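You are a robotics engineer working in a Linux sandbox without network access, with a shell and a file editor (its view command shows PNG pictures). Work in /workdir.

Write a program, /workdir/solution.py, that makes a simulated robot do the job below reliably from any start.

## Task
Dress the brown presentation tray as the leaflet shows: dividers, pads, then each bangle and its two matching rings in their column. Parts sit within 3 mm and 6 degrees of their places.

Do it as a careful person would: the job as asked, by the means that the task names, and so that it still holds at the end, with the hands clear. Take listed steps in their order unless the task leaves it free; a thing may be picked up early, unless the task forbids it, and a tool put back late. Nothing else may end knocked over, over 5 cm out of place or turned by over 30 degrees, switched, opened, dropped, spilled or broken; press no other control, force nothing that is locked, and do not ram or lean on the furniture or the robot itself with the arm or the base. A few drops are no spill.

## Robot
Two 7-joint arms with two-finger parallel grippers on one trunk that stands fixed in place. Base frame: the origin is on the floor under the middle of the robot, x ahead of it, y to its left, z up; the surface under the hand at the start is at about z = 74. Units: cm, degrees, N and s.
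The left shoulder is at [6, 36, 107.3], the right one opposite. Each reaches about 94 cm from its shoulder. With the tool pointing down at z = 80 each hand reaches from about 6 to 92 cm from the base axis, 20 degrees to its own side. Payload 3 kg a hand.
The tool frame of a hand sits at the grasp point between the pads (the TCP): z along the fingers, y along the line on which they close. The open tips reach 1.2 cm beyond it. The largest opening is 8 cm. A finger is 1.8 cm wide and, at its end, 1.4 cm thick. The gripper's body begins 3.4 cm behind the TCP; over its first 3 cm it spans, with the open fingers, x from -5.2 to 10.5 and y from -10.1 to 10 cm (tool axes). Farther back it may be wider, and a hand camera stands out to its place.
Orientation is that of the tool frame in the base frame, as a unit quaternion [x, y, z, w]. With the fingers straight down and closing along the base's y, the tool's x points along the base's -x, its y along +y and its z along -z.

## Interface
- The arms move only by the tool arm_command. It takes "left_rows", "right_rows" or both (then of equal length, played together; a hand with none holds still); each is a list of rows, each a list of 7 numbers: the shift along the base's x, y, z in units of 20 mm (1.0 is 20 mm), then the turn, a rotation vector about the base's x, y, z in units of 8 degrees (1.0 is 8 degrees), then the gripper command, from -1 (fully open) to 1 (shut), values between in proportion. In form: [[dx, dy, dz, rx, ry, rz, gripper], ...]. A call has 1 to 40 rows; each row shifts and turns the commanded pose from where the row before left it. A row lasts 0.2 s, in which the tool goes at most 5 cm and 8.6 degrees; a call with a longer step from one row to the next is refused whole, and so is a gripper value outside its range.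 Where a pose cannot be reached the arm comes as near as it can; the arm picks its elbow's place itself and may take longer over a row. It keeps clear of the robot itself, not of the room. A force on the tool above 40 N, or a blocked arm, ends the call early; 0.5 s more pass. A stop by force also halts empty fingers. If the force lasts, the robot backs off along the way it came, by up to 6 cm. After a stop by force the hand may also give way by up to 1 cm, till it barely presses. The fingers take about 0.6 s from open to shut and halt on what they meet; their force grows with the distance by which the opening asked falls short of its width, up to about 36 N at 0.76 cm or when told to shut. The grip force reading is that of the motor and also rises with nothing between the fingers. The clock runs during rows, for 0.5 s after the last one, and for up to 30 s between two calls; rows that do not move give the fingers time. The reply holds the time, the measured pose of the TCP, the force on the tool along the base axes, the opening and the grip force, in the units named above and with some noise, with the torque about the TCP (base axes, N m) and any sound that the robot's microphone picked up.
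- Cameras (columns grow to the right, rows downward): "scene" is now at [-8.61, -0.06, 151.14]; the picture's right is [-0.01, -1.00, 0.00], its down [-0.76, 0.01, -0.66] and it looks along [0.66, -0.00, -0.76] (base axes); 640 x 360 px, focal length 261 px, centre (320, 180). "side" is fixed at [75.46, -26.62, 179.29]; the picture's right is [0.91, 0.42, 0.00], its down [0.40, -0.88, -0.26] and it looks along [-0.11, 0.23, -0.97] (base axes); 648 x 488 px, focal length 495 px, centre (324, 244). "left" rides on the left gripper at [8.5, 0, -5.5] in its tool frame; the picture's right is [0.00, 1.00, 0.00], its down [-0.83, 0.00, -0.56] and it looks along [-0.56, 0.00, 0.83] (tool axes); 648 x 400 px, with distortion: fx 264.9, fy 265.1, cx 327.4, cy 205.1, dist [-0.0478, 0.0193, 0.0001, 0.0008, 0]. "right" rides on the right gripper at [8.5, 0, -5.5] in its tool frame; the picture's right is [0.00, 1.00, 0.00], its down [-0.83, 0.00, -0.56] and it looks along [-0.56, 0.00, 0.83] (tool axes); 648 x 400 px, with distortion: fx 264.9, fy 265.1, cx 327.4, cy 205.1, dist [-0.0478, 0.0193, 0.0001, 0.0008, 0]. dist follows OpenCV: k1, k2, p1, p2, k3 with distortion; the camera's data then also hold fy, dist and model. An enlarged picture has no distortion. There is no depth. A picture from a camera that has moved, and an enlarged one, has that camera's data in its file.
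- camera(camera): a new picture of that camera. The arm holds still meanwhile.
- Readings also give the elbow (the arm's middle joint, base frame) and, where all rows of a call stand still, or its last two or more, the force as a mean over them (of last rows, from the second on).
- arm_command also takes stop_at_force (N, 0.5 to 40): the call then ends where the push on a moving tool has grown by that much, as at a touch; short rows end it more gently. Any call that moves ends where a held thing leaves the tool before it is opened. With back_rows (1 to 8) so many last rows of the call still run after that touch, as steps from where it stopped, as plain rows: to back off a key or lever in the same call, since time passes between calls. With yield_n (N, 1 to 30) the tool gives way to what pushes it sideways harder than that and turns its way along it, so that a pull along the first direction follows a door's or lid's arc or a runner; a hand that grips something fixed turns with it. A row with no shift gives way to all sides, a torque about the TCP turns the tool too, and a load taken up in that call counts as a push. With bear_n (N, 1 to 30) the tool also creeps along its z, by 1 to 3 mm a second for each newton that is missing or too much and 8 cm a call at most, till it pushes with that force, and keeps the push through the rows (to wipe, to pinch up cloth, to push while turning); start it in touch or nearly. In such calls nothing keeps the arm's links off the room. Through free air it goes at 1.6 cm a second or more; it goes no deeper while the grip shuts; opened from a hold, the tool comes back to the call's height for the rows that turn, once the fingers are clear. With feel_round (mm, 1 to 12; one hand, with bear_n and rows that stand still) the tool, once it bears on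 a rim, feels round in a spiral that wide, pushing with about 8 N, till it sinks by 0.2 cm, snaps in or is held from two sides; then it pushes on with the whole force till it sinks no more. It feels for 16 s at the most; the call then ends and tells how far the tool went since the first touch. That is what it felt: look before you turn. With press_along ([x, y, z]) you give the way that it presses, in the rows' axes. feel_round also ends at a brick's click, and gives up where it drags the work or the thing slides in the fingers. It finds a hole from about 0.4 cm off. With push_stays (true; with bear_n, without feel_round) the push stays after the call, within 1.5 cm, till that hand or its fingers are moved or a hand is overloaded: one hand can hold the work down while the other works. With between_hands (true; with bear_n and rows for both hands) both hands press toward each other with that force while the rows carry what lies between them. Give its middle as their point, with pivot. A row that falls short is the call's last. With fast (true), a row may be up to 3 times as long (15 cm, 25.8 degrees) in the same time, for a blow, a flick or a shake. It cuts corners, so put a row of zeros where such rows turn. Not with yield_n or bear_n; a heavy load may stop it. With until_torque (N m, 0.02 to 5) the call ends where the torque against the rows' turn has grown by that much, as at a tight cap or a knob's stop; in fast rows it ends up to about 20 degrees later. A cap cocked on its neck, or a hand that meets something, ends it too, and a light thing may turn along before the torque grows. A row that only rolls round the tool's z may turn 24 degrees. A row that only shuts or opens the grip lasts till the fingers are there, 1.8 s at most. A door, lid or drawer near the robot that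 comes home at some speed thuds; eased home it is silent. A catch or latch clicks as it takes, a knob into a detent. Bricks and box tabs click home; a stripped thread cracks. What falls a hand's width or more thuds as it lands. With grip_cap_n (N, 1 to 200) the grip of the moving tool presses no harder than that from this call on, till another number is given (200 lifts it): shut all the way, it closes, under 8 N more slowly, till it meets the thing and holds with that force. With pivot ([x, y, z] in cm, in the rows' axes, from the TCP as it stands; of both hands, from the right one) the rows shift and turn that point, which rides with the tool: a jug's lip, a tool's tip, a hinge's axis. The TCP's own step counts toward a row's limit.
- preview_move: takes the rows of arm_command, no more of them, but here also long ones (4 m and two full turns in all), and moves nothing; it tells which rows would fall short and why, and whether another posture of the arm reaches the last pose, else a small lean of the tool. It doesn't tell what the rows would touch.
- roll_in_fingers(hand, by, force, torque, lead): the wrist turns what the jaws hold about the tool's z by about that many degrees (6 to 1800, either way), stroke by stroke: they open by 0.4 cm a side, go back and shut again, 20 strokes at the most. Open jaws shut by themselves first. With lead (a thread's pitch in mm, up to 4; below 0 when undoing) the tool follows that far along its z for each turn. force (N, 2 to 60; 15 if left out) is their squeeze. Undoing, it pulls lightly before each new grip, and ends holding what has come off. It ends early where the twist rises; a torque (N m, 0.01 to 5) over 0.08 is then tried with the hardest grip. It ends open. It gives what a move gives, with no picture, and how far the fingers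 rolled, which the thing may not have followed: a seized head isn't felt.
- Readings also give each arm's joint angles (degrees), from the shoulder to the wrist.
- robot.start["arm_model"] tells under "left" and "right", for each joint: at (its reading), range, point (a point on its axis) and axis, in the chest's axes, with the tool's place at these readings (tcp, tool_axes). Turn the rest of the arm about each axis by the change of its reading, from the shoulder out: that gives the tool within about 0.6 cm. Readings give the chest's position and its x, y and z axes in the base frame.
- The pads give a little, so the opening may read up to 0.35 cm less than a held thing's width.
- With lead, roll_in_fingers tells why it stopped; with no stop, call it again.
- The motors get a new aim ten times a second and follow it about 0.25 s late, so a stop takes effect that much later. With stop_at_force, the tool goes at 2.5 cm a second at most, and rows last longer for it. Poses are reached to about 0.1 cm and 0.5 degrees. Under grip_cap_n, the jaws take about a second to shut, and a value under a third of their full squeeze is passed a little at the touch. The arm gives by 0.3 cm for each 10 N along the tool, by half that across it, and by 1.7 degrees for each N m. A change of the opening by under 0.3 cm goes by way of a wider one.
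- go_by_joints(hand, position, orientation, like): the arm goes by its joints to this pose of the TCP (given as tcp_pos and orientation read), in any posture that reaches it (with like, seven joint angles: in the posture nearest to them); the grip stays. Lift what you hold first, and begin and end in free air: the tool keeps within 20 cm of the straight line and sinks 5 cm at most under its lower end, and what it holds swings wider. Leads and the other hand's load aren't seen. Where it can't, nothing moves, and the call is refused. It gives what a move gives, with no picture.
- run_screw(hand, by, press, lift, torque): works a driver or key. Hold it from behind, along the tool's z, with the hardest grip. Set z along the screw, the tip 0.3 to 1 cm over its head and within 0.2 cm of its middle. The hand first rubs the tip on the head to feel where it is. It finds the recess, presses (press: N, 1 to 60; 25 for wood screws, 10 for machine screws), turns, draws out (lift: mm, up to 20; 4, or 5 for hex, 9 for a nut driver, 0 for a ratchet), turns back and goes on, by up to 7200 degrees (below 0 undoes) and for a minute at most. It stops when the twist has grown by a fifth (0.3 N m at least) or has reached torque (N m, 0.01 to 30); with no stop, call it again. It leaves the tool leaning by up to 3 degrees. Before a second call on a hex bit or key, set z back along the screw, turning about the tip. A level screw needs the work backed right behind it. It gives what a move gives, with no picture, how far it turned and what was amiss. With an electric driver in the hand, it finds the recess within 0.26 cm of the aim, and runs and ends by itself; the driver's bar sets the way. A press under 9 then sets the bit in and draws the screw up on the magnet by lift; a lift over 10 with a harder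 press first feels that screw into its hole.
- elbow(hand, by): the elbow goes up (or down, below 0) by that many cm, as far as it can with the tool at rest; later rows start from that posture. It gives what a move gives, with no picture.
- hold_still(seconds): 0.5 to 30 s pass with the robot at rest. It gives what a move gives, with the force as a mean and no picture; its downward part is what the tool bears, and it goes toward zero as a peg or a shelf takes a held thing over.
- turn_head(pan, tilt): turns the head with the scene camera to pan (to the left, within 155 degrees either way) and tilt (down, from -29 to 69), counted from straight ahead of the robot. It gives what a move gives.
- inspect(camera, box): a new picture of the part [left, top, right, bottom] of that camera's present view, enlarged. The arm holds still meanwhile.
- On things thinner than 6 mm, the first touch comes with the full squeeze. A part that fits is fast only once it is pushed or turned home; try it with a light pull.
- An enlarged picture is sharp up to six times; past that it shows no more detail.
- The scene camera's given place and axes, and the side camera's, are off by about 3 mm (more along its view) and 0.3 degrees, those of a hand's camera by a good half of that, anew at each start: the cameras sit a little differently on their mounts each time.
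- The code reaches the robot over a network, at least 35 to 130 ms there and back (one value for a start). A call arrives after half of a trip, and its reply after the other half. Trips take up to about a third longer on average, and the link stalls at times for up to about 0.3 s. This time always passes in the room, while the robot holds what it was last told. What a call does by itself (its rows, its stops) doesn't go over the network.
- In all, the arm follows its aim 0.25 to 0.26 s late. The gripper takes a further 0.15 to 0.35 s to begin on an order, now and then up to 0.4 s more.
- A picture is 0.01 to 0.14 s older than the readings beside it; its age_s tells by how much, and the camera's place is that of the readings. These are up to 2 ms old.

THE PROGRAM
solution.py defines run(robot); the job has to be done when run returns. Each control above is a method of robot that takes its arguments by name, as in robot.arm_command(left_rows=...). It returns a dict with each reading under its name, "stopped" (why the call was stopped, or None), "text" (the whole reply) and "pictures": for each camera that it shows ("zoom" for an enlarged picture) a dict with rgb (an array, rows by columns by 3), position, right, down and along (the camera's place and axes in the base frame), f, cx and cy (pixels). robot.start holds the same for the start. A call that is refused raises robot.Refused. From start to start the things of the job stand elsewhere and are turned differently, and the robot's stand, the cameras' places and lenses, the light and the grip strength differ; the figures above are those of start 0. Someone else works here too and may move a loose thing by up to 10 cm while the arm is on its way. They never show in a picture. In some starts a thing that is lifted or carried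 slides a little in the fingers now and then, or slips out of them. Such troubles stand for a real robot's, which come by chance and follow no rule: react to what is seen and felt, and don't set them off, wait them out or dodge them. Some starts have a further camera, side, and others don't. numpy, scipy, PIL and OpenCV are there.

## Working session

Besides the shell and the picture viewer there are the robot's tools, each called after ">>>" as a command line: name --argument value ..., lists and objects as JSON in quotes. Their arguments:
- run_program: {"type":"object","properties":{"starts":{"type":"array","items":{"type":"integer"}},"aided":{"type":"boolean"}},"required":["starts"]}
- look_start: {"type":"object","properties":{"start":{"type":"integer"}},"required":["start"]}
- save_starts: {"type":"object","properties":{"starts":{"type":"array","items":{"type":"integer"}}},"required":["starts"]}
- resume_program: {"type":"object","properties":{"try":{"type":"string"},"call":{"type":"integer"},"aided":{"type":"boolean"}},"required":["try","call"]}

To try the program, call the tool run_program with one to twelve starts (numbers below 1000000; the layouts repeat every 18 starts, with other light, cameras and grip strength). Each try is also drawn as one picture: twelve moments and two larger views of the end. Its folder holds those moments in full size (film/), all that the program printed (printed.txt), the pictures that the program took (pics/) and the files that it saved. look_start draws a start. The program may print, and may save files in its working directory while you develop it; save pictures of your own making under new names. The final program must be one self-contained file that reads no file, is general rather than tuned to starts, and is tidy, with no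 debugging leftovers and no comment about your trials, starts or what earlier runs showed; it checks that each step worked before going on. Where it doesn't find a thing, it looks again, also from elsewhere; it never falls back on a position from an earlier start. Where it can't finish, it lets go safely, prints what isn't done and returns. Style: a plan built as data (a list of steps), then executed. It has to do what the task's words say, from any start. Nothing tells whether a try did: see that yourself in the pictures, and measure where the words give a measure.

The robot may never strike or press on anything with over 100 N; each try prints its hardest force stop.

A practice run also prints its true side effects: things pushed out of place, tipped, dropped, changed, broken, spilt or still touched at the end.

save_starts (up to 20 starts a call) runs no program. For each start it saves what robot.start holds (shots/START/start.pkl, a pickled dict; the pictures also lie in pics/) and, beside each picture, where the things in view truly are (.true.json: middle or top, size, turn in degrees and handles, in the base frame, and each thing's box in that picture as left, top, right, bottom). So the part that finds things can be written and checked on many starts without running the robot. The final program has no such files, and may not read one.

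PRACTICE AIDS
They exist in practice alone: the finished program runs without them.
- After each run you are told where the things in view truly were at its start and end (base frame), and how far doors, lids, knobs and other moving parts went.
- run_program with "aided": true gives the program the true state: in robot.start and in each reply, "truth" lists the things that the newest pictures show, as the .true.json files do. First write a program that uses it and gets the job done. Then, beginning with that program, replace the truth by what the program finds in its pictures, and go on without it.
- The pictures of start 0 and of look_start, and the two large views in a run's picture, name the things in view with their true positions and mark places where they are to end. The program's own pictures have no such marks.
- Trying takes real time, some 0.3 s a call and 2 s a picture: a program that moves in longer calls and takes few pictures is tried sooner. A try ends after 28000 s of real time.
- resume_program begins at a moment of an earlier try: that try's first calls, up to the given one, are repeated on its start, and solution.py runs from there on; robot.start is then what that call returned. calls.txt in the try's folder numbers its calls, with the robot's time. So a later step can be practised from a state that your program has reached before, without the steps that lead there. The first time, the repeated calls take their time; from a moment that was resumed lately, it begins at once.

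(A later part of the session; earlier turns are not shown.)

```bash
cd /workdir && cat src/d_hand.py src/e_bench.py
```

```text
# ------------------------------------------------------------------ the hands
# A hand's pose has its origin at the TCP, z back along the fingers, y along the line on which they
# close and x away from the camera.

FLIP = np.diag([-1.0, 1.0, -1.0])
UP = np.array([0.0, 0.0, 1.0])
CAMERA, SIGHT = np.array([-8.5, 0.0, 5.5]), np.array([0.56, 0.0, -0.83])
TIPS, WIDEST, FULL_STRETCH = 1.2, 8.0, 71.2
BODY = [Box((-2.6, 2.6), (-10.2, 10.2), (3.5, 12)), Box((-11, -2), (-1.6, 1.6), (5, 10.5)),
        Box((2, 5.4), (-4, 4), (4.5, 8.5)), Box((-7.5, 7.5), (-7.5, 7.5), (11, 26))]


class Trouble(Exception):
    """Something didn't go as planned."""


def finger(opening, side):
    pieces = ((0.0, 1.45, (-TIPS, 0.8)), (0.4, 2.05, (0.8, 2.1)), (0.0, 2.65, (2.1, 3.5)))
    return [Box((-0.9, 0.9), (side * (opening / 2 + a), side * (opening / 2 + b)), z) for a, b, z in pieces]


def corners_of(boxes, margin=0.0):
    return np.vstack([grid(*zip(box.low - margin, box.high + margin)) for box in boxes])


class Hand:
    def __init__(self, robot, side):
        self.robot, self.side, self.sign = robot, side, 1 if side == "left" else -1
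        self.shoulder = np.array(robot.start["chest position"]) + [6, 36 * self.sign, 0]
        self.home = pose(self.shoulder + [34, 6 * self.sign, 3])
        self.white = white_of(robot.start["pictures"][side])
        self.mount = np.zeros(6)
        self.read(robot.start)
        self.aim, self.opening = self.pose, min(self.width, WIDEST)

    def read(self, reply):
        axes = Rotation.from_quat(reply[self.side + "_orientation"]).as_matrix()
        self.pose = pose(reply[self.side + "_tcp_pos"], axes @ FLIP)
        self.elbow = np.array(reply[self.side + "_elbow"])
        self.width = reply[self.side + "_width"]
        self.force = np.array(reply[self.side + "_contact_force"])
        self.moment = np.array(reply[self.side + "_moment"])

    @property
    def place(self):
        return self.pose[:3, 3]

    # What the arm can do.

    def bearing(self, point):
        return float(np.degrees(np.arctan2(point[1] - self.shoulder[1], point[0] - self.shoulder[0])))

    def twist(self, H):
        """The last joint's angle from the middle of its range."""
        return wrapped(yaw_of(H) - self.bearing(H[:3, 3]) + 45 * self.sign)

    def heading(self, H):
        """The yaw, counted the way that the last joint has to turn."""
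        return self.twist(H) + self.bearing(H[:3, 3]) - 45 * self.sign

    def stretch(self, H):
        """The distance from the shoulder to the wrist."""
        flange = H[:3, 3] + 20.7 * H[:3, 2] - self.shoulder
        along = flange @ H[:3, 2]
        return float(np.hypot(along, np.linalg.norm(flange - along * H[:3, 2]) - 8.8))

    def reaches(self, H):
        return H[2, 2] > 0.6 and 22 < self.stretch(H) < FULL_STRETCH and abs(self.twist(H)) < 145

    def path(self, A, B, stride):
        """The poses after A up to B, a row apart."""
        yaws = np.array([self.heading(A), self.heading(B)])
        tilts = np.array([turn_vector(H[:3, :3] @ turn([0, 0, -yaw])) for H, yaw in zip((A, B), yaws)])
        angle = np.hypot(np.ptp(yaws), np.linalg.norm(tilts[1] - tilts[0]))
        count = int(max(np.linalg.norm(B[:3, 3] - A[:3, 3]) / stride, angle / 7.5)) + 1
        shares = [np.array([1 - k / count, k / count]) for k in range(1, count + 1)]
        return [pose(s @ [A[:3, 3], B[:3, 3]], turn(s @ tilts) @ turn([0, 0, s @ yaws])) for s in shares]

    def rows(self, poses):
        grip = float(np.clip(1 - 2 * self.opening / WIDEST, -1, 1))
        return [[*map(float, (B[:3, 3] - A[:3, 3]) / 2), *map(float, turn_vector(B[:3, :3] @ A[:3, :3].T) / 8), grip]
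                for A, B in zip(poses, poses[1:])]

    def can_follow(self, targets):
        poses = [self.aim]
        for target in targets:
            poses += self.path(poses[-1], target, 100)[::-8][::-1]
        try:
            reply = self.robot.preview_move(**{self.side + "_rows": self.rows(poses)})
        except self.robot.Refused:
            return True
        return "fall short" not in reply["text"]

    # Moves.

    def play(self, poses, **options):
        """Runs the poses as rows, and keeps track of the pose that the arm is aiming at. Tells what stopped it."""
        reply = self.robot.arm_command(**{self.side + "_rows": self.rows([self.aim] + poses)}, **options)
        self.read(reply)
        start, self.aim = self.aim, poses[-1]
        error = difference(self.aim, self.pose)
        if reply["stopped"] or "bear_n" in options or not within(error, 0.7, 3):
            self.aim = self.pose
        elif np.linalg.norm(self.aim[:3, 3] - start[:3, 3]) > 1 and np.linalg.norm(self.force) < 2.5:
            self.aim = nudged(self.aim, 0.3 * error)
        return reply["stopped"]

    def go(self, *targets, stride=3.5, rest=0):
        """Moves through free air."""
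        for waypoints in (targets, targets[-1:]):
            poses = []
            for target in waypoints:
                poses += self.path(poses[-1] if poses else self.aim, target, stride)
            poses += poses[-1:] * rest
            for first in range(0, len(poses), 40):
                stopped = self.play(poses[first:first + 40])
                if stopped:
                    raise Trouble(stopped.split(";")[0])
            error = difference(targets[-1], self.pose)
            if within(error, 0.7, 3):
                return
            if not within(error, 3, 12):
                break
        raise Trouble(f"the {self.side} arm fell short")

    def steady(self, target):
        """Works the small error of a move out, as far as the joints' friction lets it."""
        for _ in range(5):
            error = (target[:3, 3] - self.place) * [1, 1, 0]
            if np.linalg.norm(error) < 0.06:
                return
            self.play([shifted(self.aim, 0.6 * error)] * 2)

    def feel(self, target, force=4.0):
        """Moves slowly to the target, or till it touches something. Tells whether it did."""
        start = self.aim
        stride = max(0.25, np.linalg.norm(target[:3, 3] - start[:3, 3]) / 30)
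        stopped = self.play(self.path(start, target, stride)[:39] + [target], stop_at_force=force)
        if stopped:
            way = target[:3, 3] - start[:3, 3]
            share = np.clip((self.place - start[:3, 3]) @ way / (way @ way + 1e-9), 0, 1)
            on_line = nudged(start, share * difference(start, target))
            if np.linalg.norm(on_line[:3, 3] - self.place) < 0.4:
                self.aim = on_line
        return bool(stopped)

    def grip(self, opening, **options):
        self.opening = opening
        self.play([self.aim], **options)

    def raise_elbow(self):
        """Undoes the elbow's drift to one side, where it would come near the wall or block the head's view."""
        sideways = unit(np.cross(UP, self.place - self.shoulder))
        if abs((self.elbow - self.shoulder) @ sideways) > 7:
            self.read(self.robot.elbow(hand=self.side, by=20))
            self.aim = self.pose

    def look(self):
        """A picture from the hand's camera, with the fingers masked."""
        view = View(self.robot.camera(camera=self.side)["pictures"][self.side], self.mount, self.white, self.side)
        for side in (-1, 1):
            view.cover(apply(self.pose, corners_of(finger(self.width, side), 0.1)))
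        return view


# ------------------------------------------------------------------ what is known about the bench

WORK_AREA = ((-34, 28), (-48, 54))      # where things are looked for, in the tray's axes
HAND_ROOM = (47, 60)                    # to either side of the tray: where hands prefer to stay, and have to


class Bench:
    def __init__(self, robot, plan):
        self.robot, self.plan = robot, plan
        self.white, self.mount = white_of(robot.start["pictures"]["scene"]), np.zeros(6)
        self.tray = self.mat = self.leaflet = self.overview = None
        self.floor = TABLE_Z + MAT_THICKNESS + FLOOR
        self.loose, self.placed, self.holders = [], {}, []
        self.mirages = []               # sightings that a closer look didn't bear out

    def things(self, but=None):
        everything = [self.tray, self.mat, self.leaflet, *self.holders, *self.placed.values(), *self.loose]
        return [thing for thing in everything if thing and thing is not but]

    def blockers(self, but=None):
        return [thing for thing in self.things(but) if thing.kind not in (MAT, RACK, STAND)]

    @property
    def table(self):
        return self.floor - FLOOR - MAT_THICKNESS

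    def places(self, kind, xs, ys, step, lift=0.0):
        """A grid in the tray's axes, at the heights at which a thing rests on the table, the mat, the tray or a pad."""
        points = apply(self.tray.pose, grid(span(*xs, step), span(*ys, step), [-FLOOR / 2]))
        lift += kind.rest + FLOOR * self.tray.holds(points)
        for pad in self.placed.values():
            if pad.kind in PADS:
                lift += PAD_HEIGHT * pad.holds(points + UP, 0.2)
            if pad.kind is BANGLE_PAD and kind is RING:
                lift += (pad.kind.shape.high[2] - PAD_HEIGHT) * pad.holds(points + 2 * UP)
        points[:, 2] = self.table + MAT_THICKNESS / 2
        on_mat = self.mat.holds(points) if self.mat else 0.5
        points[:, 2] = self.table + MAT_THICKNESS * on_mat + lift
        return points

    def places_near(self, kind, point, radius, step, lift=0.0):
        x, y, _ = apply(inverse(self.tray.pose), point)
        return self.places(kind, (x - radius, x + radius), (y - radius, y + radius), step, lift)

    def resting_place(self, kind, point):
        return self.places_near(kind, point, 0, 1)[0]

    def is_in_tray(self, thing):
        return (np.abs(apply(inverse(self.tray.pose), thing.place)) < TRAY.shape.high + [1, 1, 3]).all()

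    def likelihood(self, seen, but=None):
        """A sighting's quality, less something if it hangs in the air, or stands in a way that it seldom would."""
        points = seen.points
        gap = min(cKDTree(self.points_near(seen.place, but)).query(points)[0].min(), points[:, 2].min() - self.table)
        return seen.quality - 0.15 * max(gap - 0.5, 0) - 0.1 * (seen.kind in DIVIDERS and 15 < tilt_of(seen.pose) < 75)

    # The scene camera.

    def zoom(self, points):
        return self.overview.enlarged(self.robot, points)

    def find_tray(self):
        """The tray's pose as the head sees it, turning if need be."""
        turns = [turn([0, 0, angle]) for angle in range(-45, 46, 3)]
        for head in (None, (0, 50), (25, 45), (-25, 45)):
            if head:
                self.robot.turn_head(pan=head[0], tilt=head[1])
            self.overview = View(self.robot.camera(camera="scene")["pictures"]["scene"], self.mount, self.white)
            places = grid(span(35, 95, 0.6), span(-35, 35, 0.6), [self.floor])
            if self.leaflet:
                places = places[~self.leaflet.hides(places, self.overview.eye)]
            for _, rough in search(TRAY.shape, self.overview, turns, places, 0.6, best=3, apart=4):
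                view = self.zoom(apply(rough, TRAY.shape.corners * [1.8, 1.5, 1]))
                near = rough[:3, 3] + grid(span(-3, 3, 0.2), span(-3, 3, 0.2), [0])
                close = [turn([0, 0, yaw_of(rough) + angle]) for angle in range(-4, 5, 2)]
                for _, T in search(TRAY.shape, view, close, near, 0.2):
                    fit = refine(TRAY.shape, T, [view], (0.4, 0.4, 0.02, 0.05, 0.05, 1.5))
                    if fit.quality > 0.45:
                        return fit.pose
        raise Trouble("the tray isn't to be seen")

    def find_furniture(self):
        """The tray, the mat and the leaflet, which the hands have to keep clear of."""
        self.tray = Thing(TRAY, self.find_tray())
        view = self.overview

        def best(kind, turns, xs, doubt):
            places = apply(self.tray.pose, grid(span(*xs, 0.5), span(-16, 16, 0.5), [-FLOOR - MAT_THICKNESS]))
            for _, T in search(kind.shape, view, [self.tray.pose[:3, :3] @ axes for axes in turns], places, 0.5):
                fit = refine(kind.shape, T, [view], doubt)
                return Thing(kind, fit.pose) if fit.quality > CREDIBLE else None

        self.mat = best(MAT, [np.eye(3)], (-8, 6), (0.5, 0.5, 0.05, 0.05, 0.05, 0.5))
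        leans = [turn([0, 0, yaw]) @ turn([0, lean, 0]) for yaw in range(-12, 13, 3) for lean in range(17, 36, 3)]
        self.leaflet = best(LEAFLET, leans, (9, 32), (0.7, 0.5, 0.05, 0.3, 2, 2))

    def correct(self, tray):
        """Moves the scene camera, and what it has found, so that the tray that it saw is where the hands saw it."""
        shift = pose(self.tray.place - tray[:3, 3])
        self.overview.pose = shift @ self.overview.pose
        self.mount = difference(self.overview.given, self.overview.pose)
        for thing in self.things(self.tray):
            thing.pose = shift @ thing.pose
        self.floor = self.tray.place[2]

    def move_tray(self, T):
        """What is in the tray goes along."""
        motion = T @ inverse(self.tray.pose)
        for thing in (self.tray, *self.placed.values()):
            thing.pose = motion @ thing.pose

    def follow_tray(self, views):
        """Measures the tray anew, since it slides on the mat. Tells whether the views show it."""
        level = pose([*self.tray.place[:2], self.floor], yaw=yaw_of(self.tray.pose))
        shape, blockers = TRAY.shape, self.blockers(self.tray)
        dividers = [thing for thing in self.placed.values() if thing.kind in DIVIDERS]
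        if len(dividers) == 3:
            shape, blockers = DIVIDED_TRAY, [thing for thing in blockers if thing not in dividers]
        best, score = None, 0.53
        for wider in (1, 3, 6):
            fit = refine(shape, level, views, (0.25 * wider, 0.25 * wider, 0.1, 0.1, 0.1, 0.6 * wider), blockers)
            if fit.quality > score + 0.02 and fit.seen > 0.15:
                best, score = fit, fit.quality
            if score > 0.7:
                break
        if best:
            self.move_tray(best.pose)
        return bool(best)

    def tray_view(self, hand):
        """An enlarged picture of the tray and what is over it, made to agree with the last measure of the tray."""
        view = self.zoom(apply(self.tray.pose, grid((-9, 11), (-15, 15), (0, 14))))
        for box in BODY + finger(hand.width, -1) + finger(hand.width, 1):
            view.cover(apply(hand.pose, corners_of([box], 0.1)))
        fit = refine(TRAY.shape, self.tray.pose, [view], (0.2, 0.2, 0.02, 0.05, 0.05, 0.3), self.blockers(self.tray))
        if fit.quality > CREDIBLE:
            view.pose = self.tray.pose @ inverse(fit.pose) @ view.pose
        return view

    def survey(self, kinds, look, near, any_way=False):
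        """Goes over the work area, from near on, till no thing of these kinds is missing.

        look gives a picture of some points, or None.
        """
        found = []
        xs, ys = (np.linspace(*limits, count + 1) for limits, count in zip(WORK_AREA, (2, 3)))
        tiles = list(itertools.product(zip(xs, xs[1:]), zip(ys, ys[1:])))
        tiles.sort(key=lambda tile: np.linalg.norm(apply(self.tray.pose, [*np.mean(tile, 1), 0]) - near))
        for x, y in tiles:
            wanted = [kind for kind in kinds if any(self.missing(kind, colour) > 0 for colour in kind.colours)]
            view = wanted and look(apply(self.tray.pose, grid(x + np.array([-5, 8]), y + np.array([-9, 9]), [-1.5])))
            for kind in wanted if view else ():
                step = 0.25 if kind is RING else 0.4
                standing = kind is RING and not self.holders
                places = self.places(kind, x, y, step, STAND.rest - kind.rest if standing else 0.5 * any_way)
                found += spot(kind, view, places, step, self.blockers(), 9 if kind is RING else 5, any_way, 0.25 + any_way)
            self.take_in([thing for thing in found if thing.quality > 0.55])
        self.take_in([thing for thing in found if not any(clash(thing, mirage) for mirage in self.mirages)])

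    def take_in(self, found):
        """Keeps the best sightings that are still wanted and leave room for each other."""
        for thing in sorted(found, key=self.likelihood, reverse=True):
            if self.missing(thing.kind, thing.colour) > 0 and not any(clash(thing, other) for other in self.loose):
                thing.pose[2, 3] = max(thing.place[2], self.resting_place(thing.kind, thing.place)[2])
                self.loose.append(thing)

    def matching(self, kind, colour):
        return [thing for thing in self.loose if thing.kind is kind and thing.colour == colour]

    def missing(self, kind, colour):
        wanted = [step for step in self.plan if step.kind is kind and step.colour == colour and step.name not in self.placed]
        return len(wanted) - len(self.matching(kind, colour))

    # Room for a hand.

    def points_near(self, point, but=None, radius=19.0):
        points = np.vstack([thing.points for thing in self.things(but)])
        distance = np.linalg.norm(points[:, :2] - point[:2], axis=1)
        return points[(distance < 9) | ((distance < radius) & (points[:, 2] > point[2] + 0.5))]

    def crowding(self, H, opening, points):
        """How far a hand at H comes into the room that it should leave to the things and the table."""
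        boxes = finger(opening, -1) + finger(opening, 1) + BODY
        margins = np.array([0.2] * 6 + [0.8, 1.5, 1.0, 1.5])
        low, high = np.array([box.low for box in boxes]), np.array([box.high for box in boxes])
        corners = apply(H, np.where(grid(*[[0, 1]] * 3)[:, None], high, low))
        gaps = corners[..., 2].min(0) - self.table
        local = apply(inverse(H), points[points[:, 2] > (self.table + gaps - margins).min()]).T.astype(np.float32, order="C")
        for k, (middle, half) in enumerate(np.stack([high + low, high - low], 1).astype(np.float32)[..., None] / 2):
            gaps[k] = (np.abs(local - middle) - half).max(0).min(initial=gaps[k])
        aside = np.abs(apply(inverse(self.tray.pose), corners)[..., 1]).max()
        return np.maximum(margins - gaps, 0).sum() + 0.02 * max(aside - HAND_ROOM[0], 0) + max(aside - HAND_ROOM[1], 0)
```

```bash
cd /workdir && cat src/f_planner.py
```

```text
# ------------------------------------------------------------------ how to take a thing and put it down

@dataclass
class Hold:
    """A way for the fingers to sit on a thing."""
    contact: np.ndarray                 # the middle between the fingers, with the hand's axes
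    depth: float                        # how far the tips reach past it
    width: float                        # of what is between the fingers
    wide: float                         # the opening before gripping
    slack: float                        # the opening after letting go
    drop: float = 0.0                   # how far over its place it is let go, for the fingers' sake
    droop: float = 0.0                  # how much lower it can hang if it swivels between the fingers
    lean: int = 32                      # how far the hand may lean about the line on which it closes
    rolls: tuple = ()                   # how far it may be rolled against the thing
    cost: float = 0.0
    flat: bool = False                  # of a divider that lies flat, and has to change hands
    aside: bool = False                 # good only for putting it aside


LYING = pose([0, DIVIDER_HEIGHT / 2, 0.15], turn([90, 0, 0]))


def divider_holds(kind, offset, droop):
    """By its faces; or else by its edges, best near an end, which leaves room for the other hand."""
    holds = [Hold(pose([offset, 0, 1.7]), 0.8, 0.3, 1.9, 1.3, droop=droop, rolls=(4, 8, 20, 32))]
    for s, x in itertools.product((-1, 1), (kind.shape.high[0] - 1.2, 2.5, 0)):
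        contact = pose([s * x, 0, DIVIDER_HEIGHT / 2], np.array([[-s, 0, 0], [0, 0, 1], [0, s, 0]]))
        holds.append(Hold(contact, -0.05, DIVIDER_HEIGHT, 4.0, 4.0, lean=16, rolls=(15, 30), cost=2, flat=True, aside=x < 3))
    return holds


HOLDS = {LONG.name: divider_holds(LONG, 0.0, 1.5),
         SHORT.name: divider_holds(SHORT, -2.0, 5.5),
         BANGLE_PAD.name: [Hold(pose([0, 0, 2.3], yaw=45), 0.6, 5.0, 7.0, 5.45, rolls=(10, 20))],
         RING_PAD.name: [Hold(pose([0, PEG_OFFSET, 2.3], yaw=yaw), 0.8, 1.5, 3.6, 2.4, droop=1.5, rolls=(10, 20))
                         for yaw in (90, -90)],
         BANGLE.name: [Hold(pose(), 0.45, 6.6, 8.0, 7.3, drop=1.35, lean=64)],
         RING.name: [Hold(pose(), 0.9, 2.42, 3.8, 3.1, drop=0.7),
                     Hold(pose(), 0.3, 2.42, 3.8, 3.1, drop=0.1, lean=64, cost=1),
                     Hold(pose(), 0.2, 2.42, 2.9, 3.1, drop=0.1, lean=48, cost=2.5)]}

# With the fingertips on top, to draw it along.
DRAGS = {BANGLE.name: [Hold(pose([0, 0, BANGLE.rest]), -0.2, 0.0, 5.7, 5.7, lean=16)],
         RING.name: [Hold(pose([0, 0, RING.rest]), 0.1, 0.0, 0.1, 0.1, lean=16)]}

# The hand in the thing's axes. frame: once it is gripped; taking: before that, for the thing rolls
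# into line with the fingers; setting: to put it aside, on a level place
Grasp = namedtuple("Grasp", "cost hold frame taking setting wide")
Move = namedtuple("Move", "cost hand grasp pick put")


def grasps(kind, holds=HOLDS):
    """All the ways to grip a kind of thing, plainest first."""
    found = []
    for hold in holds[kind.name]:
        def hand_at(lean, roll=0):
            return hold.contact @ pose(axes=turn([roll, 0, 0]) @ turn([0, lean, 0])) @ pose([0, 0, TIPS - hold.depth])

        for lean, roll in itertools.product(range(-hold.lean, hold.lean + 1, 8), (0, *hold.rolls, *-np.array(hold.rolls))):
            cost = hold.cost + abs(lean) * (0.2 if kind is BANGLE_PAD else 0.1) + 1.5 * abs(roll) ** 0.5
            if hold.flat:
                found.append(Grasp(cost, hold, hand_at(lean, roll), hand_at(lean, roll), LYING @ hand_at(lean), hold.wide))
            else:
                setting = hand_at(np.clip(lean, -24, 24) if kind in BANDS else lean)
                found.append(Grasp(cost, hold, hand_at(lean), hand_at(lean, roll), setting, hold.wide + abs(roll) / 25))
    return sorted(found, key=lambda grasp: grasp.cost)


class Planner:
    def __init__(self, bench, hands):
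        self.bench, self.hands = bench, hands
        self.blocked = []

    def pose_cost(self, hand, H, opening, points):
        failed = sum(np.linalg.norm(H[:3, 3] - B[:3, 3]) < 2.5 and abs(wrapped(yaw_of(H) - yaw_of(B), 180)) < 25
                     for B in self.blocked)
        return (10 * self.bench.crowding(H, opening, points) + 4 * failed + 0.3 * max(hand.stretch(H) - 68, 0)
                + 8 * abs(H[2, 1]) + (hand.twist(H) / 150) ** 4 + 0.01 * abs(H[1, 3] - hand.shoulder[1]))

    def has_room(self, move, H, thing):
        points = self.bench.points_near(H[:3, 3], thing)
        return move.hand.reaches(H) and self.bench.crowding(H, move.grasp.hold.slack, points) < 1

    def poses(self, hand, kind, T, frame, opening, points):
        """The hand's poses, each with its cost, that have this frame on a thing at T."""
        return [(self.pose_cost(hand, H, opening, points), H) for H in (copy @ frame for copy in copies(kind, T))
                if hand.reaches(H) and abs(H[2, 1]) < 0.4]

    def puts(self, hand, kind, grasp, goal, points, aside=False):
        if aside:
            return self.poses(hand, kind, shifted(goal, UP * min(grasp.hold.drop, 0.7)), grasp.setting, grasp.hold.slack, points)
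        if grasp.hold.flat:
            return [(0.0, self.meeting(hand) @ grasp.frame)]
        drop = grasp.hold.drop + abs(grasp.frame[2, 0]) * (kind in BANDS)
        return self.poses(hand, kind, shifted(goal, UP * drop), grasp.frame, grasp.hold.slack, points)

    def moves(self, thing, goal, aside=False):
        """The ways to bring the thing to the goal, best first."""
        here, there = (self.bench.points_near(T[:3, 3], thing) for T in (thing.pose, goal))
        moves = []
        for grasp, hand in itertools.product(grasps(thing.kind), self.hands):
            if len(moves) > 3 and grasp.cost > moves[3].cost:
                break
            if (thing.kind in DIVIDERS and not grasp.hold.flat) if aside else grasp.hold.aside:
                continue
            picks = self.poses(hand, thing.kind, thing.pose, grasp.taking, grasp.wide, here)
            puts = self.puts(hand, thing.kind, grasp, goal, there, aside) if picks else []
            for (a, pick), (b, put) in itertools.product(picks, puts):
                turning = abs(hand.heading(pick) - hand.heading(put)) + abs(hand.heading(pick) - hand.heading(hand.aim)) / 2
                moves.append(Move(grasp.cost + a + b + 0.003 * turning, hand, grasp, pick, put))
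            moves = sorted(moves, key=lambda move: move.cost)[:8]
        return moves

    def free_spots(self, thing):
        """Level places with room all round, in front of the tray."""
        bench, spots = self.bench, []
        others = cKDTree(np.vstack([other.points for other in bench.things(thing) if other is not bench.mat])[:, :2])
        for place in bench.places(thing.kind, (-33, -12), (-21, 21), 3):
            T = pose(place, yaw=yaw_of(bench.tray.pose) + 90)
            room = apply(T, np.maximum(thing.kind.shape.high + 1.5, 4.5) * grid((-1, 1), (-1, 1), [0])) * [1, 1, 0]
            level = not bench.mat or len(set(bench.mat.holds(room + UP * (bench.table + MAT_THICKNESS / 2)))) == 1
            if level and others.query(apply(T, thing.kind.shape.skin)[:, :2])[0].min() > 4.5:
                spots.append(T)
        return sorted(spots, key=lambda T: np.linalg.norm(T[:3, 3] - bench.tray.place))

    def first_leg(self, thing, goal):
        """The best moves, and whether they end at the goal, or at a spot from which the thing is better taken there."""
        direct = self.moves(thing, goal)
        if direct and direct[0].cost < 5:
            return direct, True
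        for spot in self.free_spots(thing)[:1]:
            start, first = thing.pose, self.moves(thing, spot, aside=True)
            thing.pose = spot @ LYING if thing.kind in DIVIDERS else spot
            second = self.moves(thing, goal)
            thing.pose = start
            if first and second and (not direct or first[0].cost + second[0].cost + 2 < direct[0].cost):
                return first, False
        return direct, True

    def put_aside(self, thing, move):
        """Where the hand can be rid of a thing that it holds."""
        for spot in self.free_spots(thing):
            puts = self.puts(move.hand, thing.kind, move.grasp, spot, self.bench.points_near(spot[:3, 3], thing), aside=True)
            if puts:
                return min(puts, key=lambda put: put[0] + 0.003 * abs(move.hand.heading(put[1]) - move.hand.heading(move.hand.aim)))[1]
        return move.pick

    def drag(self, thing, goal):
        """For a band that lies in a cell with no room for the fingers round it: the move that draws it to its goal
        (a bangle), or to where there is room (a ring). None for all else."""
        kind, start, end = thing.kind, thing.place * [1, 1, 0], None
        if kind is BANGLE and np.linalg.norm(thing.place - goal[:3, 3]) < 1.2:
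            end = goal[:3, 3]
        for pad in self.bench.placed.values():
            x, y, z = apply(inverse(pad.pose), thing.place)
            if kind is RING and pad.kind is RING_PAD and 1.3 < abs(x) < 3.6 and 0.5 < abs(y) < 3.6 and z < 2.3:
                start, end = (apply(pad.pose, [2.2 * np.sign(x), side, PAD_HEIGHT + kind.rest]) for side in (np.clip(y, -1.8, 1.8), 0))
                end -= (thing.place - start) * [0.5, 0.5, 0]
        if end is None:
            return None
        way, points = (end - start) * [1, 1, 0], self.bench.points_near(end, thing)
        lying = pose(end - way, yaw=yaw_of(goal))
        moves = [Move(grasp.cost + cost + self.pose_cost(hand, shifted(H, way), grasp.wide, points), hand, grasp, H, shifted(H, way))
                 for grasp, hand in itertools.product(grasps(kind, DRAGS), self.hands)
                 for cost, H in self.poses(hand, kind, lying, grasp.frame, grasp.wide, points)]
        return min(moves, key=lambda move: move.cost, default=None)

    def meeting(self, hand):
        """Where a hand holds out a divider that lay flat: with its top edge leaning toward the other hand."""
        middle = hand.shoulder + [44, 8 - 36 * hand.sign, -13]
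        return pose(middle, turn([45 * hand.sign, 0, 0]) @ turn([0, 0, 90 - 90 * hand.sign]))

    def take_over(self, thing, giver, goal):
        """The move by which the other hand takes the divider that is held out, with its camera on the free side."""
        hand, kind = self.hands[giver is self.hands[0]], thing.kind
        there, moves = self.bench.points_near(goal[:3, 3], thing), []
        for grasp in grasps(kind):
            if not grasp.hold.flat and np.allclose(grasp.frame, grasp.taking):
                pick = max((T @ grasp.frame for T in copies(kind, thing.pose)), key=lambda H: H[:3, 0] @ (giver.place - thing.place))
                moves += [Move(grasp.cost + cost, hand, grasp, pick, put) for cost, put in self.puts(hand, kind, grasp, goal, there)]
        if not moves:
            raise Trouble("the other hand can't bring it there")
        return min(moves, key=lambda move: move.cost)

    def viewpoint(self, hand, target, distance, yaw=0.0, least_lean=0):
        """A free pose from which the hand's camera looks at the target, or None."""
        bearing = hand.bearing(target)
        points = self.bench.points_near(target, radius=35)
        for lean, extra in itertools.product(range(least_lean, 50, 8), (0, -30, 30)):
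            axes = turn([0, 0, bearing]) @ turn([0, -lean, 0]) @ turn([0, 0, yaw + extra])
            H = pose(target - axes @ (CAMERA + distance * SIGHT), axes)
            if hand.reaches(H) and self.bench.crowding(H, WIDEST, points) < 0.3:
                return H
        return None

    def route(self, hand, target, height):
        """Waypoints to the target: up to the height, across, round the leaflet if need be, and down."""
        start, end = (shifted(H, UP * max(height - H[2, 3], 0)) for H in (hand.aim, target))
        points = self.bench.leaflet.points if self.bench.leaflet else np.zeros((0, 3))
        back = -12 * self.bench.tray.pose[:3, 0]
        routes = [[start, *before, *after, end] for before in ([], [shifted(start, back)]) for after in ([], [shifted(end, back)])]

        def cost(route):
            poses = [H for A, B in zip(route, route[1:]) for H in hand.path(A, B, 3)]
            return (max(self.bench.crowding(H, hand.opening, points) for H in poses) + 0.1 * len(route)
                    + max(max(hand.stretch(H) for H in poses) - FULL_STRETCH, 0))

        waypoints = [hand.aim] + min(routes, key=cost) + [target]
        return [B for A, B in zip(waypoints, waypoints[1:]) if not np.allclose(A, B, atol=0.02)] or [target]
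```

```bash
cd /workdir && sed -n 1,290p src/g_job.py
```

```text
# ------------------------------------------------------------------ the plan

# goal: the part's pose in the tray's axes; needs: the steps that have to be done before
Step = namedtuple("Step", "name kind colour goal needs")


def make_plan():
    """The leaflet's steps. Each column has a bangle in one row and its two rings in the other."""
    columns = [("left", PITCH, "red", PITCH / 2), ("middle", 0.0, "yellow", -PITCH / 2), ("right", -PITCH, "green", PITCH / 2)]
    sides = [("left", 1), ("right", -1)]
    plan = [Step("long divider", LONG, "pink", pose(yaw=90), [])]
    plan += [Step(f"{side} short divider", SHORT, "pink", pose([0, s * PITCH / 2, 0]), ["long divider"]) for side, s in sides]
    dividers = [step.name for step in plan]
    plan += [Step(f"{name} bangle pad", BANGLE_PAD, "cream", pose([x, y, 0]), dividers) for name, y, _, x in columns]
    plan += [Step(f"{name} ring pad", RING_PAD, "cream", pose([-x, y, 0]), dividers) for name, y, _, x in columns]
    plan += [Step(f"{colour} bangle", BANGLE, colour, pose([x, y, PAD_HEIGHT + BANGLE.rest]), [f"{name} bangle pad"])
             for name, y, colour, x in columns]
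    plan += [Step(f"{side} {colour} ring", RING, colour, pose([-x, y + s * PEG_OFFSET, PAD_HEIGHT + RING.rest]), [f"{name} ring pad"])
             for name, y, colour, x in columns for side, s in sides]
    return plan


# ------------------------------------------------------------------ doing it

ATTEMPTS, ROUNDS = 8, 2
CARRY_HEIGHT = 5.5                      # of the lowest point of a load, over the tray's floor

# Over its place: the height of a thing's origin where it first can touch something.
ENTRY = {LONG.name: RIM, SHORT.name: RIM, BANGLE_PAD.name: DIVIDER_HEIGHT, RING_PAD.name: DIVIDER_HEIGHT,
         BANGLE.name: 2.2, RING.name: 3.0}


class Job:
    def __init__(self, robot, plan):
        self.hands = [Hand(robot, "left"), Hand(robot, "right")]
        self.bench = Bench(robot, plan)
        self.planner = Planner(self.bench, self.hands)

    # Getting about.

    def travel(self, hand, target, hang=TIPS + 1.5):
        """Takes the hand to the target, high enough for what hangs below it; the other hand makes way."""
        self.make_way(hand)
        if not within(difference(hand.aim, target), 0.3, 1):
            if hand.opening:
                hand.raise_elbow()
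            height = self.bench.tray.place[2] + CARRY_HEIGHT + hang
            hand.go(*self.planner.route(hand, target, height), stride=3.5 if hand.opening else 2.5, rest=2)

    def park(self, hand):
        if np.linalg.norm(hand.place - hand.home[:3, 3]) > 2:
            hand.raise_elbow()
            if self.bench.tray:
                hand.go(*self.planner.route(hand, hand.home, self.bench.tray.place[2] + 14))
            else:
                hand.go(shifted(hand.aim, UP * max(hand.home[2, 3] - 10 - hand.place[2], 0)), hand.home)
            hand.raise_elbow()

    def make_way(self, hand=None):
        """Parks the hands, but for this one."""
        for other in self.hands:
            if other is not hand:
                self.park(other)

    def view_from(self, hand, H):
        """A picture from that pose, or None where there is none or the hand can't get there."""
        self.make_way(hand)
        if H is None or not hand.can_follow([H]):
            return None
        hand.opening = WIDEST
        self.travel(hand, H)
        return hand.look()

    def side_view(self, hand, point, yaw):
        """A picture of the point that looks along the yaw, one way or the other, or None."""
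        return self.view_from(hand, self.planner.viewpoint(hand, point, 19, wrapped(yaw - hand.bearing(point), 180)))

    def close_views(self, point):
        """Two pictures, at right angles, of a point in the tray, which is measured anew by them."""
        hand = min(self.hands, key=lambda hand: abs(hand.shoulder[1] - point[1]))
        views = [view for view in (self.side_view(hand, point, yaw) for yaw in (0, 90)) if view]
        self.bench.follow_tray(views)
        return views

    def sweep_view(self, points):
        """A picture of these points from the hand on their side, or None."""
        middle = points.mean(0)
        for hand in sorted(self.hands, key=lambda hand: abs(hand.shoulder[1] - middle[1])):
            view = self.view_from(hand, self.planner.viewpoint(hand, middle, 27))
            if view:
                return view
        return None

    # Finding things.

    def measure_tray(self, hand):
        """Looks at the tray from several sides, which also tells how the hand's camera sits."""
        bench = self.bench
        sides = ((21, 75 * hand.sign, 0), (24, 0, 0), (19, -75 * hand.sign, 0), (19, -110 * hand.sign, 24))
        views = [self.view_from(hand, self.planner.viewpoint(hand, bench.tray.place + RIM * UP, *side)) for side in sides]
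        views = [view for view in views if view]
        if len(views) < 2:
            raise Trouble(f"the {hand.side} hand can't look at the tray")
        rough = refine(TRAY.shape, bench.tray.pose, views, (0.8, 0.8, 0.4, 0.1, 0.1, 1.0))
        fit, mount = calibrate(TRAY.shape, pose(rough.pose[:3, 3], yaw=yaw_of(rough.pose)), views)
        if fit.quality < 0.5:
            raise Trouble(f"the {hand.side} hand doesn't see the tray where the head does")
        hand.mount, bench.tray.pose = mount, fit.pose

    def prepare(self):
        """Finds the tray, sets all three cameras right by it, and then looks for the parts."""
        bench = self.bench
        self.make_way()
        bench.find_furniture()
        seen = bench.tray.pose
        for hand in self.hands:
            self.measure_tray(hand)
        self.make_way()
        if not within(difference(seen, bench.find_tray()), 0.4, 1.5):
            raise Trouble("the tray has been moved")
        bench.correct(seen)
        bench.survey(DIVIDERS + PADS + BANDS, bench.zoom, bench.tray.place)
        bench.holders = [Thing(HOLDERS[thing.kind.name], thing.pose) for thing in bench.loose if thing.kind.name in HOLDERS]

    def find_tray_again(self):
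        """Lets the head look for the tray. Tells whether it has been moved."""
        self.make_way()
        T = self.bench.find_tray()
        moved = not within(difference(self.bench.tray.pose, T), 0.4, 1.5)
        if moved:
            self.bench.move_tray(T)
        return moved

    def look_at_tray(self, hand, H, hang=TIPS + 1.5):
        """A picture from H, by which the tray is measured anew. If it has been moved, H goes along."""
        local = inverse(self.bench.tray.pose) @ H
        for last in (False, True):
            self.travel(hand, self.bench.tray.pose @ local, hang)
            view = hand.look()
            if self.bench.follow_tray([view]) or last:
                return view
            self.find_tray_again()

    def searches(self, thing, view):
        """Ever wider and slower searches for a thing: what each finds, and how good a find makes the next needless."""
        bench, kind, blockers = self.bench, thing.kind, self.bench.blockers(thing)
        step = 0.2 if kind is RING else 0.3
        if thing.quality:
            yield filter(None, [recognise(kind, thing.pose, view, blockers, (0.5, 0.5, 0.5, 5, 5, 3))]), 0.7
            yield spot(kind, view, thing.place + grid(span(-2, 2, step), span(-2, 2, step), [0]), step, blockers, 2), 0.45
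        around = bench.places_near(kind, thing.place, 12, step, 0.2)
        yield spot(kind, view, around, step, blockers, 5), 0.45 if thing.quality else 0.7
        heaped = np.vstack([bench.places_near(kind, thing.place, 12, 1.5 * step, lift) for lift in (0.3, 1.3, 2.5)])
        yield spot(kind, view, heaped, 1.5 * step, blockers, 5, True), 0.55
        for place in stains(thing, view, around, blockers) if kind is RING else ():
            closer = view.enlarged(bench.robot, place + grid((-4, 4), (-4, 4), [0]))
            yield spot(kind, closer, heaped[np.linalg.norm(heaped - place, axis=1) < 2.5], 1.5 * step, blockers, 3, True), 0.45

    def sight(self, thing, view):
        """Finds the thing in the view, where it was or near by. If it isn't there, it is forgotten."""
        bench, kind = self.bench, thing.kind
        best, score = None, 0.3 if kind is RING else 0.42
        for sightings, enough in self.searches(thing, view) if view else ():
            for seen in sightings:
                if seen.colour == thing.colour and bench.likelihood(seen, thing) > score:
                    best, score = seen, bench.likelihood(seen, thing)
            if score > enough:
                break
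        if not best:
            bench.loose.remove(thing)
            bench.mirages.append(thing)
            raise Trouble("it isn't where it was")
        sunk, ray = max(bench.resting_place(kind, best.place)[2] - best.place[2], 0), view.eye - best.place
        thing.pose, thing.quality = nearest_copy(kind, shifted(best.pose, sunk * ray / ray[2]), thing.pose), best.quality
        if bench.is_in_tray(thing):
            bench.follow_tray([view])

    def locate(self, thing, views):
        """Measures the thing in views from afar and from close by. Tells whether the last one bears that out."""
        kind, blockers, starts = thing.kind, self.bench.blockers(thing), [thing.pose]
        if self.bench.is_in_tray(thing):
            self.bench.follow_tray(views)
        if kind is RING:
            ray = thing.place + span(-3, 3, 0.15)[:, None] * unit(thing.place - views[0].eye)
            starts += [T for _, T in search(kind.shape, views[-1], [thing.pose[:3, :3]], ray, 0.2, blockers)]
        lean = 8 if kind is RING else 3
        doubt = (0.3, 0.3, 0.5, 0.5 if kind in DIVIDERS and tilt_of(thing.pose) < 5 else lean, lean, 2)
        fit = max((refine_at_rest(kind.shape, T, views, doubt, blockers) for T in starts), key=lambda fit: fit.quality)
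        rest = self.bench.resting_place(kind, fit.pose[:3, 3])
        if kind is RING and -0.35 < fit.pose[2, 3] - rest[2] < 0.1 and tilt_of(fit.pose) < 15:
            fit = refine(kind.shape, pose(rest), views, (0.2, 0.2, 0.05, 0.4, 0.4, 2), blockers)
        if refine(kind.shape, fit.pose, views[-1:], (0.05, 0.05, 0.05, 0.5, 0.5, 0.5), blockers).quality < CREDIBLE:
            return False
        thing.pose = nearest_copy(kind, fit.pose, thing.pose)
        return True

    def find(self, step):
        """A loose thing for the step: one that is known, or else one that a new look shows."""
        bench = self.bench
        for any_way, look in itertools.product((False, True), (bench.zoom, self.sweep_view)):
            if not bench.matching(step.kind, step.colour):
                if look == bench.zoom:
                    self.make_way()
                clues = [thing.place for thing in bench.loose + bench.mirages if thing.kind is step.kind]
                bench.survey((step.kind,), look, clues[-1] if clues else bench.tray.place, any_way)
        things = bench.matching(step.kind, step.colour)
        if not things:
            raise Trouble("it isn't to be seen")
        goal = apply(bench.tray.pose, step.goal[:3, 3])
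        thing = min(things, key=lambda thing: np.linalg.norm(thing.place - goal) * (thing.quality > 0))
        if not thing.quality:
            self.sight(thing, self.sweep_view(thing.points))
        return thing

    # Taking a thing.

    def choose(self, thing, goal):
        moves, direct = self.planner.first_leg(thing, goal)
        for move in moves:
            self.make_way(move.hand)
            if move.hand.can_follow([shifted(move.pick, 8 * UP), move.pick, shifted(move.pick, 6 * UP), shifted(move.put, 6 * UP), move.put]):
                return move, direct
        thing.quality = 0
        raise Trouble("no hand can bring it there")

    def approach(self, thing, goal):
        """Brings a hand close over the thing, looking on the way. Gives the move, and whether it ends at the goal."""
        views = []
        for _ in range(7):
            move, direct = self.choose(thing, goal)
            hand, planned = move.hand, thing.pose

            def pick():
                return thing.pose @ inverse(planned) @ move.pick

            if not views:
                hand.opening = WIDEST
                far = thing.kind in (*DIVIDERS, RING) and self.side_view(hand, thing.place, yaw_of(move.pick) + 90)
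                if not far:
                    self.travel(hand, shifted(move.pick, 9 * UP))
                views = [far or hand.look()]
                self.sight(thing, views[0])
                if not within(difference(planned, thing.pose), 2, 10):
                    continue
            hand.opening = move.grasp.wide
            self.travel(hand, shifted(pick(), 4 * UP))
            views.append(hand.look())
            if not self.locate(thing, views):
                views = []
            elif within(difference(planned, thing.pose), 2, 10):
                points = self.bench.points_near(thing.place, thing)
                if len(views) > 2 or self.bench.crowding(pick(), hand.opening, points) < 0.25:
                    return move._replace(pick=pick()), direct
        thing.quality = 0
        raise Trouble("it doesn't show clearly")

    def take(self, move, way=UP):
        """Comes in against the way and grips. Gives the thing's pose in the hand."""
        hand, hold = move.hand, move.grasp.hold
        hand.go(shifted(move.pick, 3 * way))
        if hand.feel(shifted(move.pick, -0.5 * hold.flat * way)) and (hand.place - move.pick[:3, 3]) @ way > 0.3:
            self.planner.blocked.append(move.pick)
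            raise Trouble("the fingers met something on the way down")
        hand.grip(0)
        if not max(hold.width - 0.45, 0.12) < hand.width < hold.width + 0.3:
            self.planner.blocked.append(move.pick)
            raise Trouble(f"the fingers closed to {hand.width} cm")
        return pose(apply(inverse(hand.pose), move.pick[:3, 3]) * [1, 0, 1]) @ inverse(move.grasp.frame)

    @staticmethod
    def holds(move):
        width = move.grasp.hold.width
        return not move.hand.opening and max(width - 0.7, 0.12) < move.hand.width < width + 0.3

    def check_hold(self, move):
        if not self.holds(move):
            raise Trouble("it slipped out of the fingers")

    def hand_over(self, thing, move, held, goal):
        """Holds out a divider that lay flat, for the other hand to grip its faces. Gives that hand's move and hold."""
        giver, shape = move.hand, thing.kind.shape
        self.travel(giver, pose(move.put[:3, 3], giver.aim[:3, :3]))
        giver.go(move.put, rest=2)
        views = [giver.look()]
        self.check_hold(move)
        thing.pose = refine(shape, giver.pose @ held, views, (0.4, 0.1, 0.2, 8, 2, 5), (), inverse(held)).pose
        onward, planned = self.planner.take_over(thing, giver, goal), thing.pose
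        taker, way = onward.hand, onward.pick[:3, 2]
```

```bash
cd /workdir && sed -n 290,530p src/g_job.py
```

```text
        taker, way = onward.hand, onward.pick[:3, 2]
        try:
            taker.opening = 4.5
            for back in (18, 4):
                taker.raise_elbow()
                taker.go(shifted(onward.pick, back * way), rest=3)
            views.append(taker.look())
            thing.pose = refine(shape, thing.pose, views, (0.2, 0.3, 0.2, 3, 1, 2)).pose
            onward = onward._replace(pick=thing.pose @ inverse(planned) @ onward.pick)
            held = self.take(onward, way)
        except Exception:
            self.withdraw(taker)
            raise
        return onward, held

    @staticmethod
    def withdraw(hand):
        hand.grip(4.5)
        hand.go(shifted(hand.aim, 16 * hand.aim[:3, 2]), stride=2)

    # Putting it down.

    def measure_hold(self, thing, move, held, view, doubtful):
        """The thing's pose in the hand, as the view shows it: where it was gripped, slid down a little, or swivelled."""
        hand, kind = move.hand, thing.kind
        thing.pose = hand.pose @ held
        views = [view, self.bench.tray_view(hand)] if kind in DIVIDERS else [view]
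        frame = inverse(thing.pose) @ pose(apply(thing.pose, move.grasp.hold.contact[:3, 3]), yaw=yaw_of(hand.pose))
        roll, spin = (0.3, 0.3) if kind in DIVIDERS else (2.5, 1) if kind in BANDS else (0.5, 2)
        fit = refine(kind.shape, thing.pose, views, (0.12, 0.06, 0.12, roll, 2, spin), (), frame)
        for swivel in (0, 12, -12, 24, -24, 36, -36, 50, -50) if move.grasp.hold.droop else (0,):
            start = nudged(thing.pose @ frame, [0, 0, 0, 0, swivel, 0]) @ inverse(frame)
            slid = refine(kind.shape, start, views, (0.15 if kind is RING else 0.5, 0.06, 0.6, roll, 6, 2 * spin), (), frame)
            fit = slid if slid.quality > fit.quality + 0.04 else fit
        if fit.quality > CREDIBLE:
            thing.pose = nearest_copy(kind, fit.pose, thing.pose)
        elif doubtful:
            raise Trouble("it has turned in the fingers")
        return inverse(hand.pose) @ thing.pose

    def press_home(self, move, target, gap, reaches):
        """Lowers a thing to within gap of the target, feeling round where it stands on an edge. Tells whether it got there."""
        hand = move.hand
        hand.feel(shifted(target, -0.4 * UP), 3 if move.grasp.hold.drop else 5)
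        for reach in reaches:
            self.check_hold(move)
            if hand.place[2] > target[2, 3] + gap:
                hand.play([hand.aim] * 2, bear_n=8, feel_round=reach, press_along=[0, 0, -1])
        self.check_hold(move)
        return hand.place[2] < target[2, 3] + gap

    @staticmethod
    def ease_off(hand, target):
        """Lifts the fingers just clear of what they stand on, right over the target."""
        clear = shifted(target, UP * (hand.place[2] + 0.2 - target[2, 3]))
        hand.go(clear, rest=1)
        hand.steady(clear)

    def put(self, thing, move, held, goal):
        """Carries the thing to the goal (in the tray's axes) and sets it down there, still in the fingers."""
        hand, hold, kind, bench = move.hand, move.grasp.hold, thing.kind, self.bench
        planned = inverse(bench.tray.pose) @ move.put
        like = planned @ held
        hang = move.put[2, 3] - (move.put @ held)[2, 3] + kind.rest + hold.droop
        show = move.put
        if kind is SHORT:
            turned = [pose(move.put[:3, 3], turn([0, 0, yaw]) @ move.put[:3, :3]) for yaw in (-90, 90)]
            show = min(turned, key=lambda H: abs(hand.heading(H) - hand.heading(hand.aim)) + 999 * (not hand.reaches(H)))
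        show = inverse(bench.tray.pose) @ shifted(show, UP * (bench.tray.place[2] + CARRY_HEIGHT + hang - show[2, 3]))
        for tries in range(3):
            if tries == 1:
                self.find_tray_again()
            thing.pose = bench.tray.pose @ show @ held
            view = self.look_at_tray(hand, bench.tray.pose @ show, hang)
            self.check_hold(move)
            held = self.measure_hold(thing, move, held, view, doubtful=tries > 0)
            target = bench.tray.pose @ nearest_copy(kind, goal, like) @ inverse(held)
            if tilt_of(inverse(bench.tray.pose @ planned) @ target) > 10 and not self.planner.has_room(move, target, thing):
                raise Trouble("it has swivelled too far in the fingers")
            entry = shifted(target, UP * (ENTRY[kind.name] + 0.5))
            hand.go(shifted(entry, UP * max(hand.place[2] - entry[2, 3], 0)), entry, stride=1.5, rest=1)
            if self.press_home(move, target, 0.4 + 1.1 * hold.drop, {BANGLE.name: (), RING.name: (4,)}.get(kind.name, (2, 2, 3))):
                if kind in BANDS:
                    self.ease_off(hand, target)
                thing.pose = hand.pose @ held
                return
            hand.go(shifted(hand.aim, 2.5 * UP), stride=1.0)
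        raise Trouble("it doesn't go into its place")

    def set_down(self, thing, move, H):
        """Puts the thing aside, with the hand at H; if the way there is barred, right where the hand is."""
        hand = move.hand
        try:
            hand.go(shifted(hand.aim, 2 * UP), stride=1.0)
            self.travel(hand, shifted(H, 2 * UP), hang=3.5 + move.grasp.hold.droop)
        finally:
            self.check_hold(move)
            hand.feel(shifted(hand.aim, UP * (H[2, 3] - 1.2 - hand.aim[2, 3])), 3)
            thing.pose = hand.pose @ inverse(move.grasp.setting) @ (LYING if move.grasp.hold.flat else np.eye(4))

    def let_go(self, thing, move):
        """Opens the fingers and lifts them away. If they have lost the thing, it is to be looked for on their way."""
        hand = move.hand
        if not hand.opening and not self.holds(move):
            back = (move.pick[:3, 3] - hand.place) * [1, 1, 0]
            place = (hand.pose @ inverse(move.grasp.frame))[:3, 3] + unit(back) * min(np.linalg.norm(back) / 2, 6)
            thing.pose, thing.quality = pose(self.bench.resting_place(thing.kind, place), yaw=yaw_of(thing.pose)), 0
        hand.grip(min(max(move.grasp.hold.slack, hand.opening, hand.width + 0.5), WIDEST))
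        self.clear(hand)

    @staticmethod
    def clear(hand):
        hand.go(shifted(hand.aim, 3 * UP), stride=1.0)
        hand.opening = WIDEST
        hand.go(shifted(hand.aim, 4 * UP), rest=3)

    def draw(self, thing, move):
        """Presses the fingertips on the thing and draws it along."""
        hand, way = move.hand, move.put[:3, 3] - move.pick[:3, 3]
        hand.opening = move.grasp.wide
        self.travel(hand, shifted(move.pick, 2.5 * UP))
        hand.steady(shifted(move.pick, 2.5 * UP))
        try:
            if hand.feel(shifted(move.pick, -0.6 * UP)):
                poses = hand.path(hand.aim, shifted(hand.aim, way), 0.2)
                hand.play(poses + poses[-1:] * 2, bear_n=3, press_along=[0, 0, -1])
                thing.pose = shifted(thing.pose, way)
        finally:
            self.clear(hand)

    # Checking.

    def sits_right(self, step, thing, views, slack):
        """Measures a thing that should be in its place: as if it lay there, and as if it might not."""
        goal, shape, blockers = self.bench.tray.pose @ step.goal, step.kind.shape, self.bench.blockers(thing)
        seated = refine(shape, goal, views, (0.2, 0.2, 0.03, 0.2, 0.2, 1.5), blockers)
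        free = refine(shape, goal, views, (0.4, 0.4, 0.8, 0.5 if step.kind in DIVIDERS else 5, 5, 3), blockers)
        fit = free if free.quality > seated.quality + 0.17 else seated
        thing.pose, thing.quality = nearest_copy(step.kind, fit.pose, goal), fit.quality
        return fit.quality > 0.3 and within(difference(goal, thing.pose), (0.2 if step.kind is BANGLE else 0.3) + slack, 4)

    def in_place(self, step, thing, hand):
        """Checks the thing that the hand has just let go of; if need be, also from the side."""
        views = [self.look_at_tray(hand, hand.aim)]
        if step.kind not in DIVIDERS and self.sits_right(step, thing, views, -0.05):
            return True
        views += filter(None, [self.side_view(hand, apply(self.bench.tray.pose, step.goal[:3, 3]) + UP, yaw_of(hand.pose) + 90)])
        self.bench.follow_tray(views)
        return self.sits_right(step, thing, views, 0)

    def review(self):
        """Looks over the tray once more. What has left its place counts as loose again."""
        bench, middle = self.bench, self.bench.tray.place + UP
        self.find_tray_again()
        views = [self.view_from(hand, self.planner.viewpoint(hand, middle, 24, 45 * hand.sign)) for hand in self.hands]
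        views = [view for view in views if view]
        bench.follow_tray(views)
        for step in bench.plan:
            thing = bench.placed.get(step.name)
            if thing and not self.sits_right(step, thing, views, 0.1):
                if not self.sits_right(step, thing, self.close_views(apply(bench.tray.pose, step.goal[:3, 3]) + UP), 0.1):
                    print(f"{step.name}: it has left its place")
                    bench.loose.append(bench.placed.pop(step.name))

    # A step.

    def carry(self, thing, step):
        """Brings the thing to its place, or first to a handier spot. Gives the hand, and whether it was its place."""
        goal = self.bench.tray.pose @ step.goal
        move, direct = self.approach(thing, goal)
        try:
            held = self.take(move)
            if move.grasp.hold.flat and direct:
                giver = move.hand
                move, held = self.hand_over(thing, move, held, goal)
                self.withdraw(giver)
            if direct:
                self.put(thing, move, held, step.goal)
            else:
                self.set_down(thing, move, move.put)
        except Exception:
            if self.holds(move):
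                self.set_down(thing, move, self.planner.put_aside(thing, move))
            raise
        finally:
            self.let_go(thing, move)
        return move.hand, direct

    def attempt(self, step):
        bench = self.bench
        thing = self.find(step)
        if thing.kind is RING and bench.is_in_tray(thing):
            self.locate(thing, self.close_views(thing.place))
        drag = self.planner.drag(thing, bench.tray.pose @ step.goal)
        if drag:
            self.draw(thing, drag)
        hand, direct = (drag.hand, True) if drag and thing.kind is BANGLE else self.carry(thing, step)
        if not direct:
            hand, direct = self.carry(thing, step)
        if not (direct and self.in_place(step, thing, hand)):
            raise Trouble("it doesn't sit in its place")
        thing.pose = bench.tray.pose @ step.goal
        bench.loose.remove(thing)
        bench.placed[step.name] = thing

    def is_due(self, step):
        """Whether a step is still to do, what it needs is there, and nothing lies on top of it."""
        placed = self.bench.placed
        covered = any(step.name in other.needs and other.name in placed for other in self.bench.plan)
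        return step.name not in placed and not covered and all(name in placed for name in step.needs)


def persist(name, action, *arguments):
    """Tries an action till it works. Tells whether it did."""
    for _ in range(ATTEMPTS):
        try:
            action(*arguments)
            return True
        except Exception as trouble:
            print(f"{name}: {trouble}")
    return False


def run(robot):
    plan = make_plan()
    job = Job(robot, plan)
    if persist("finding the tray", job.prepare):
        for _ in range(ROUNDS):
            for step in filter(job.is_due, plan):
                persist(step.name, job.attempt, step)
            persist("looking it over", job.review)
            if not any(map(job.is_due, plan)):
                break
    persist("clearing the hands", job.make_way)
    undone = [step.name for step in plan if step.name not in job.bench.placed]
    print("Not done: " + ", ".join(undone) if undone else "The tray is dressed.")
```

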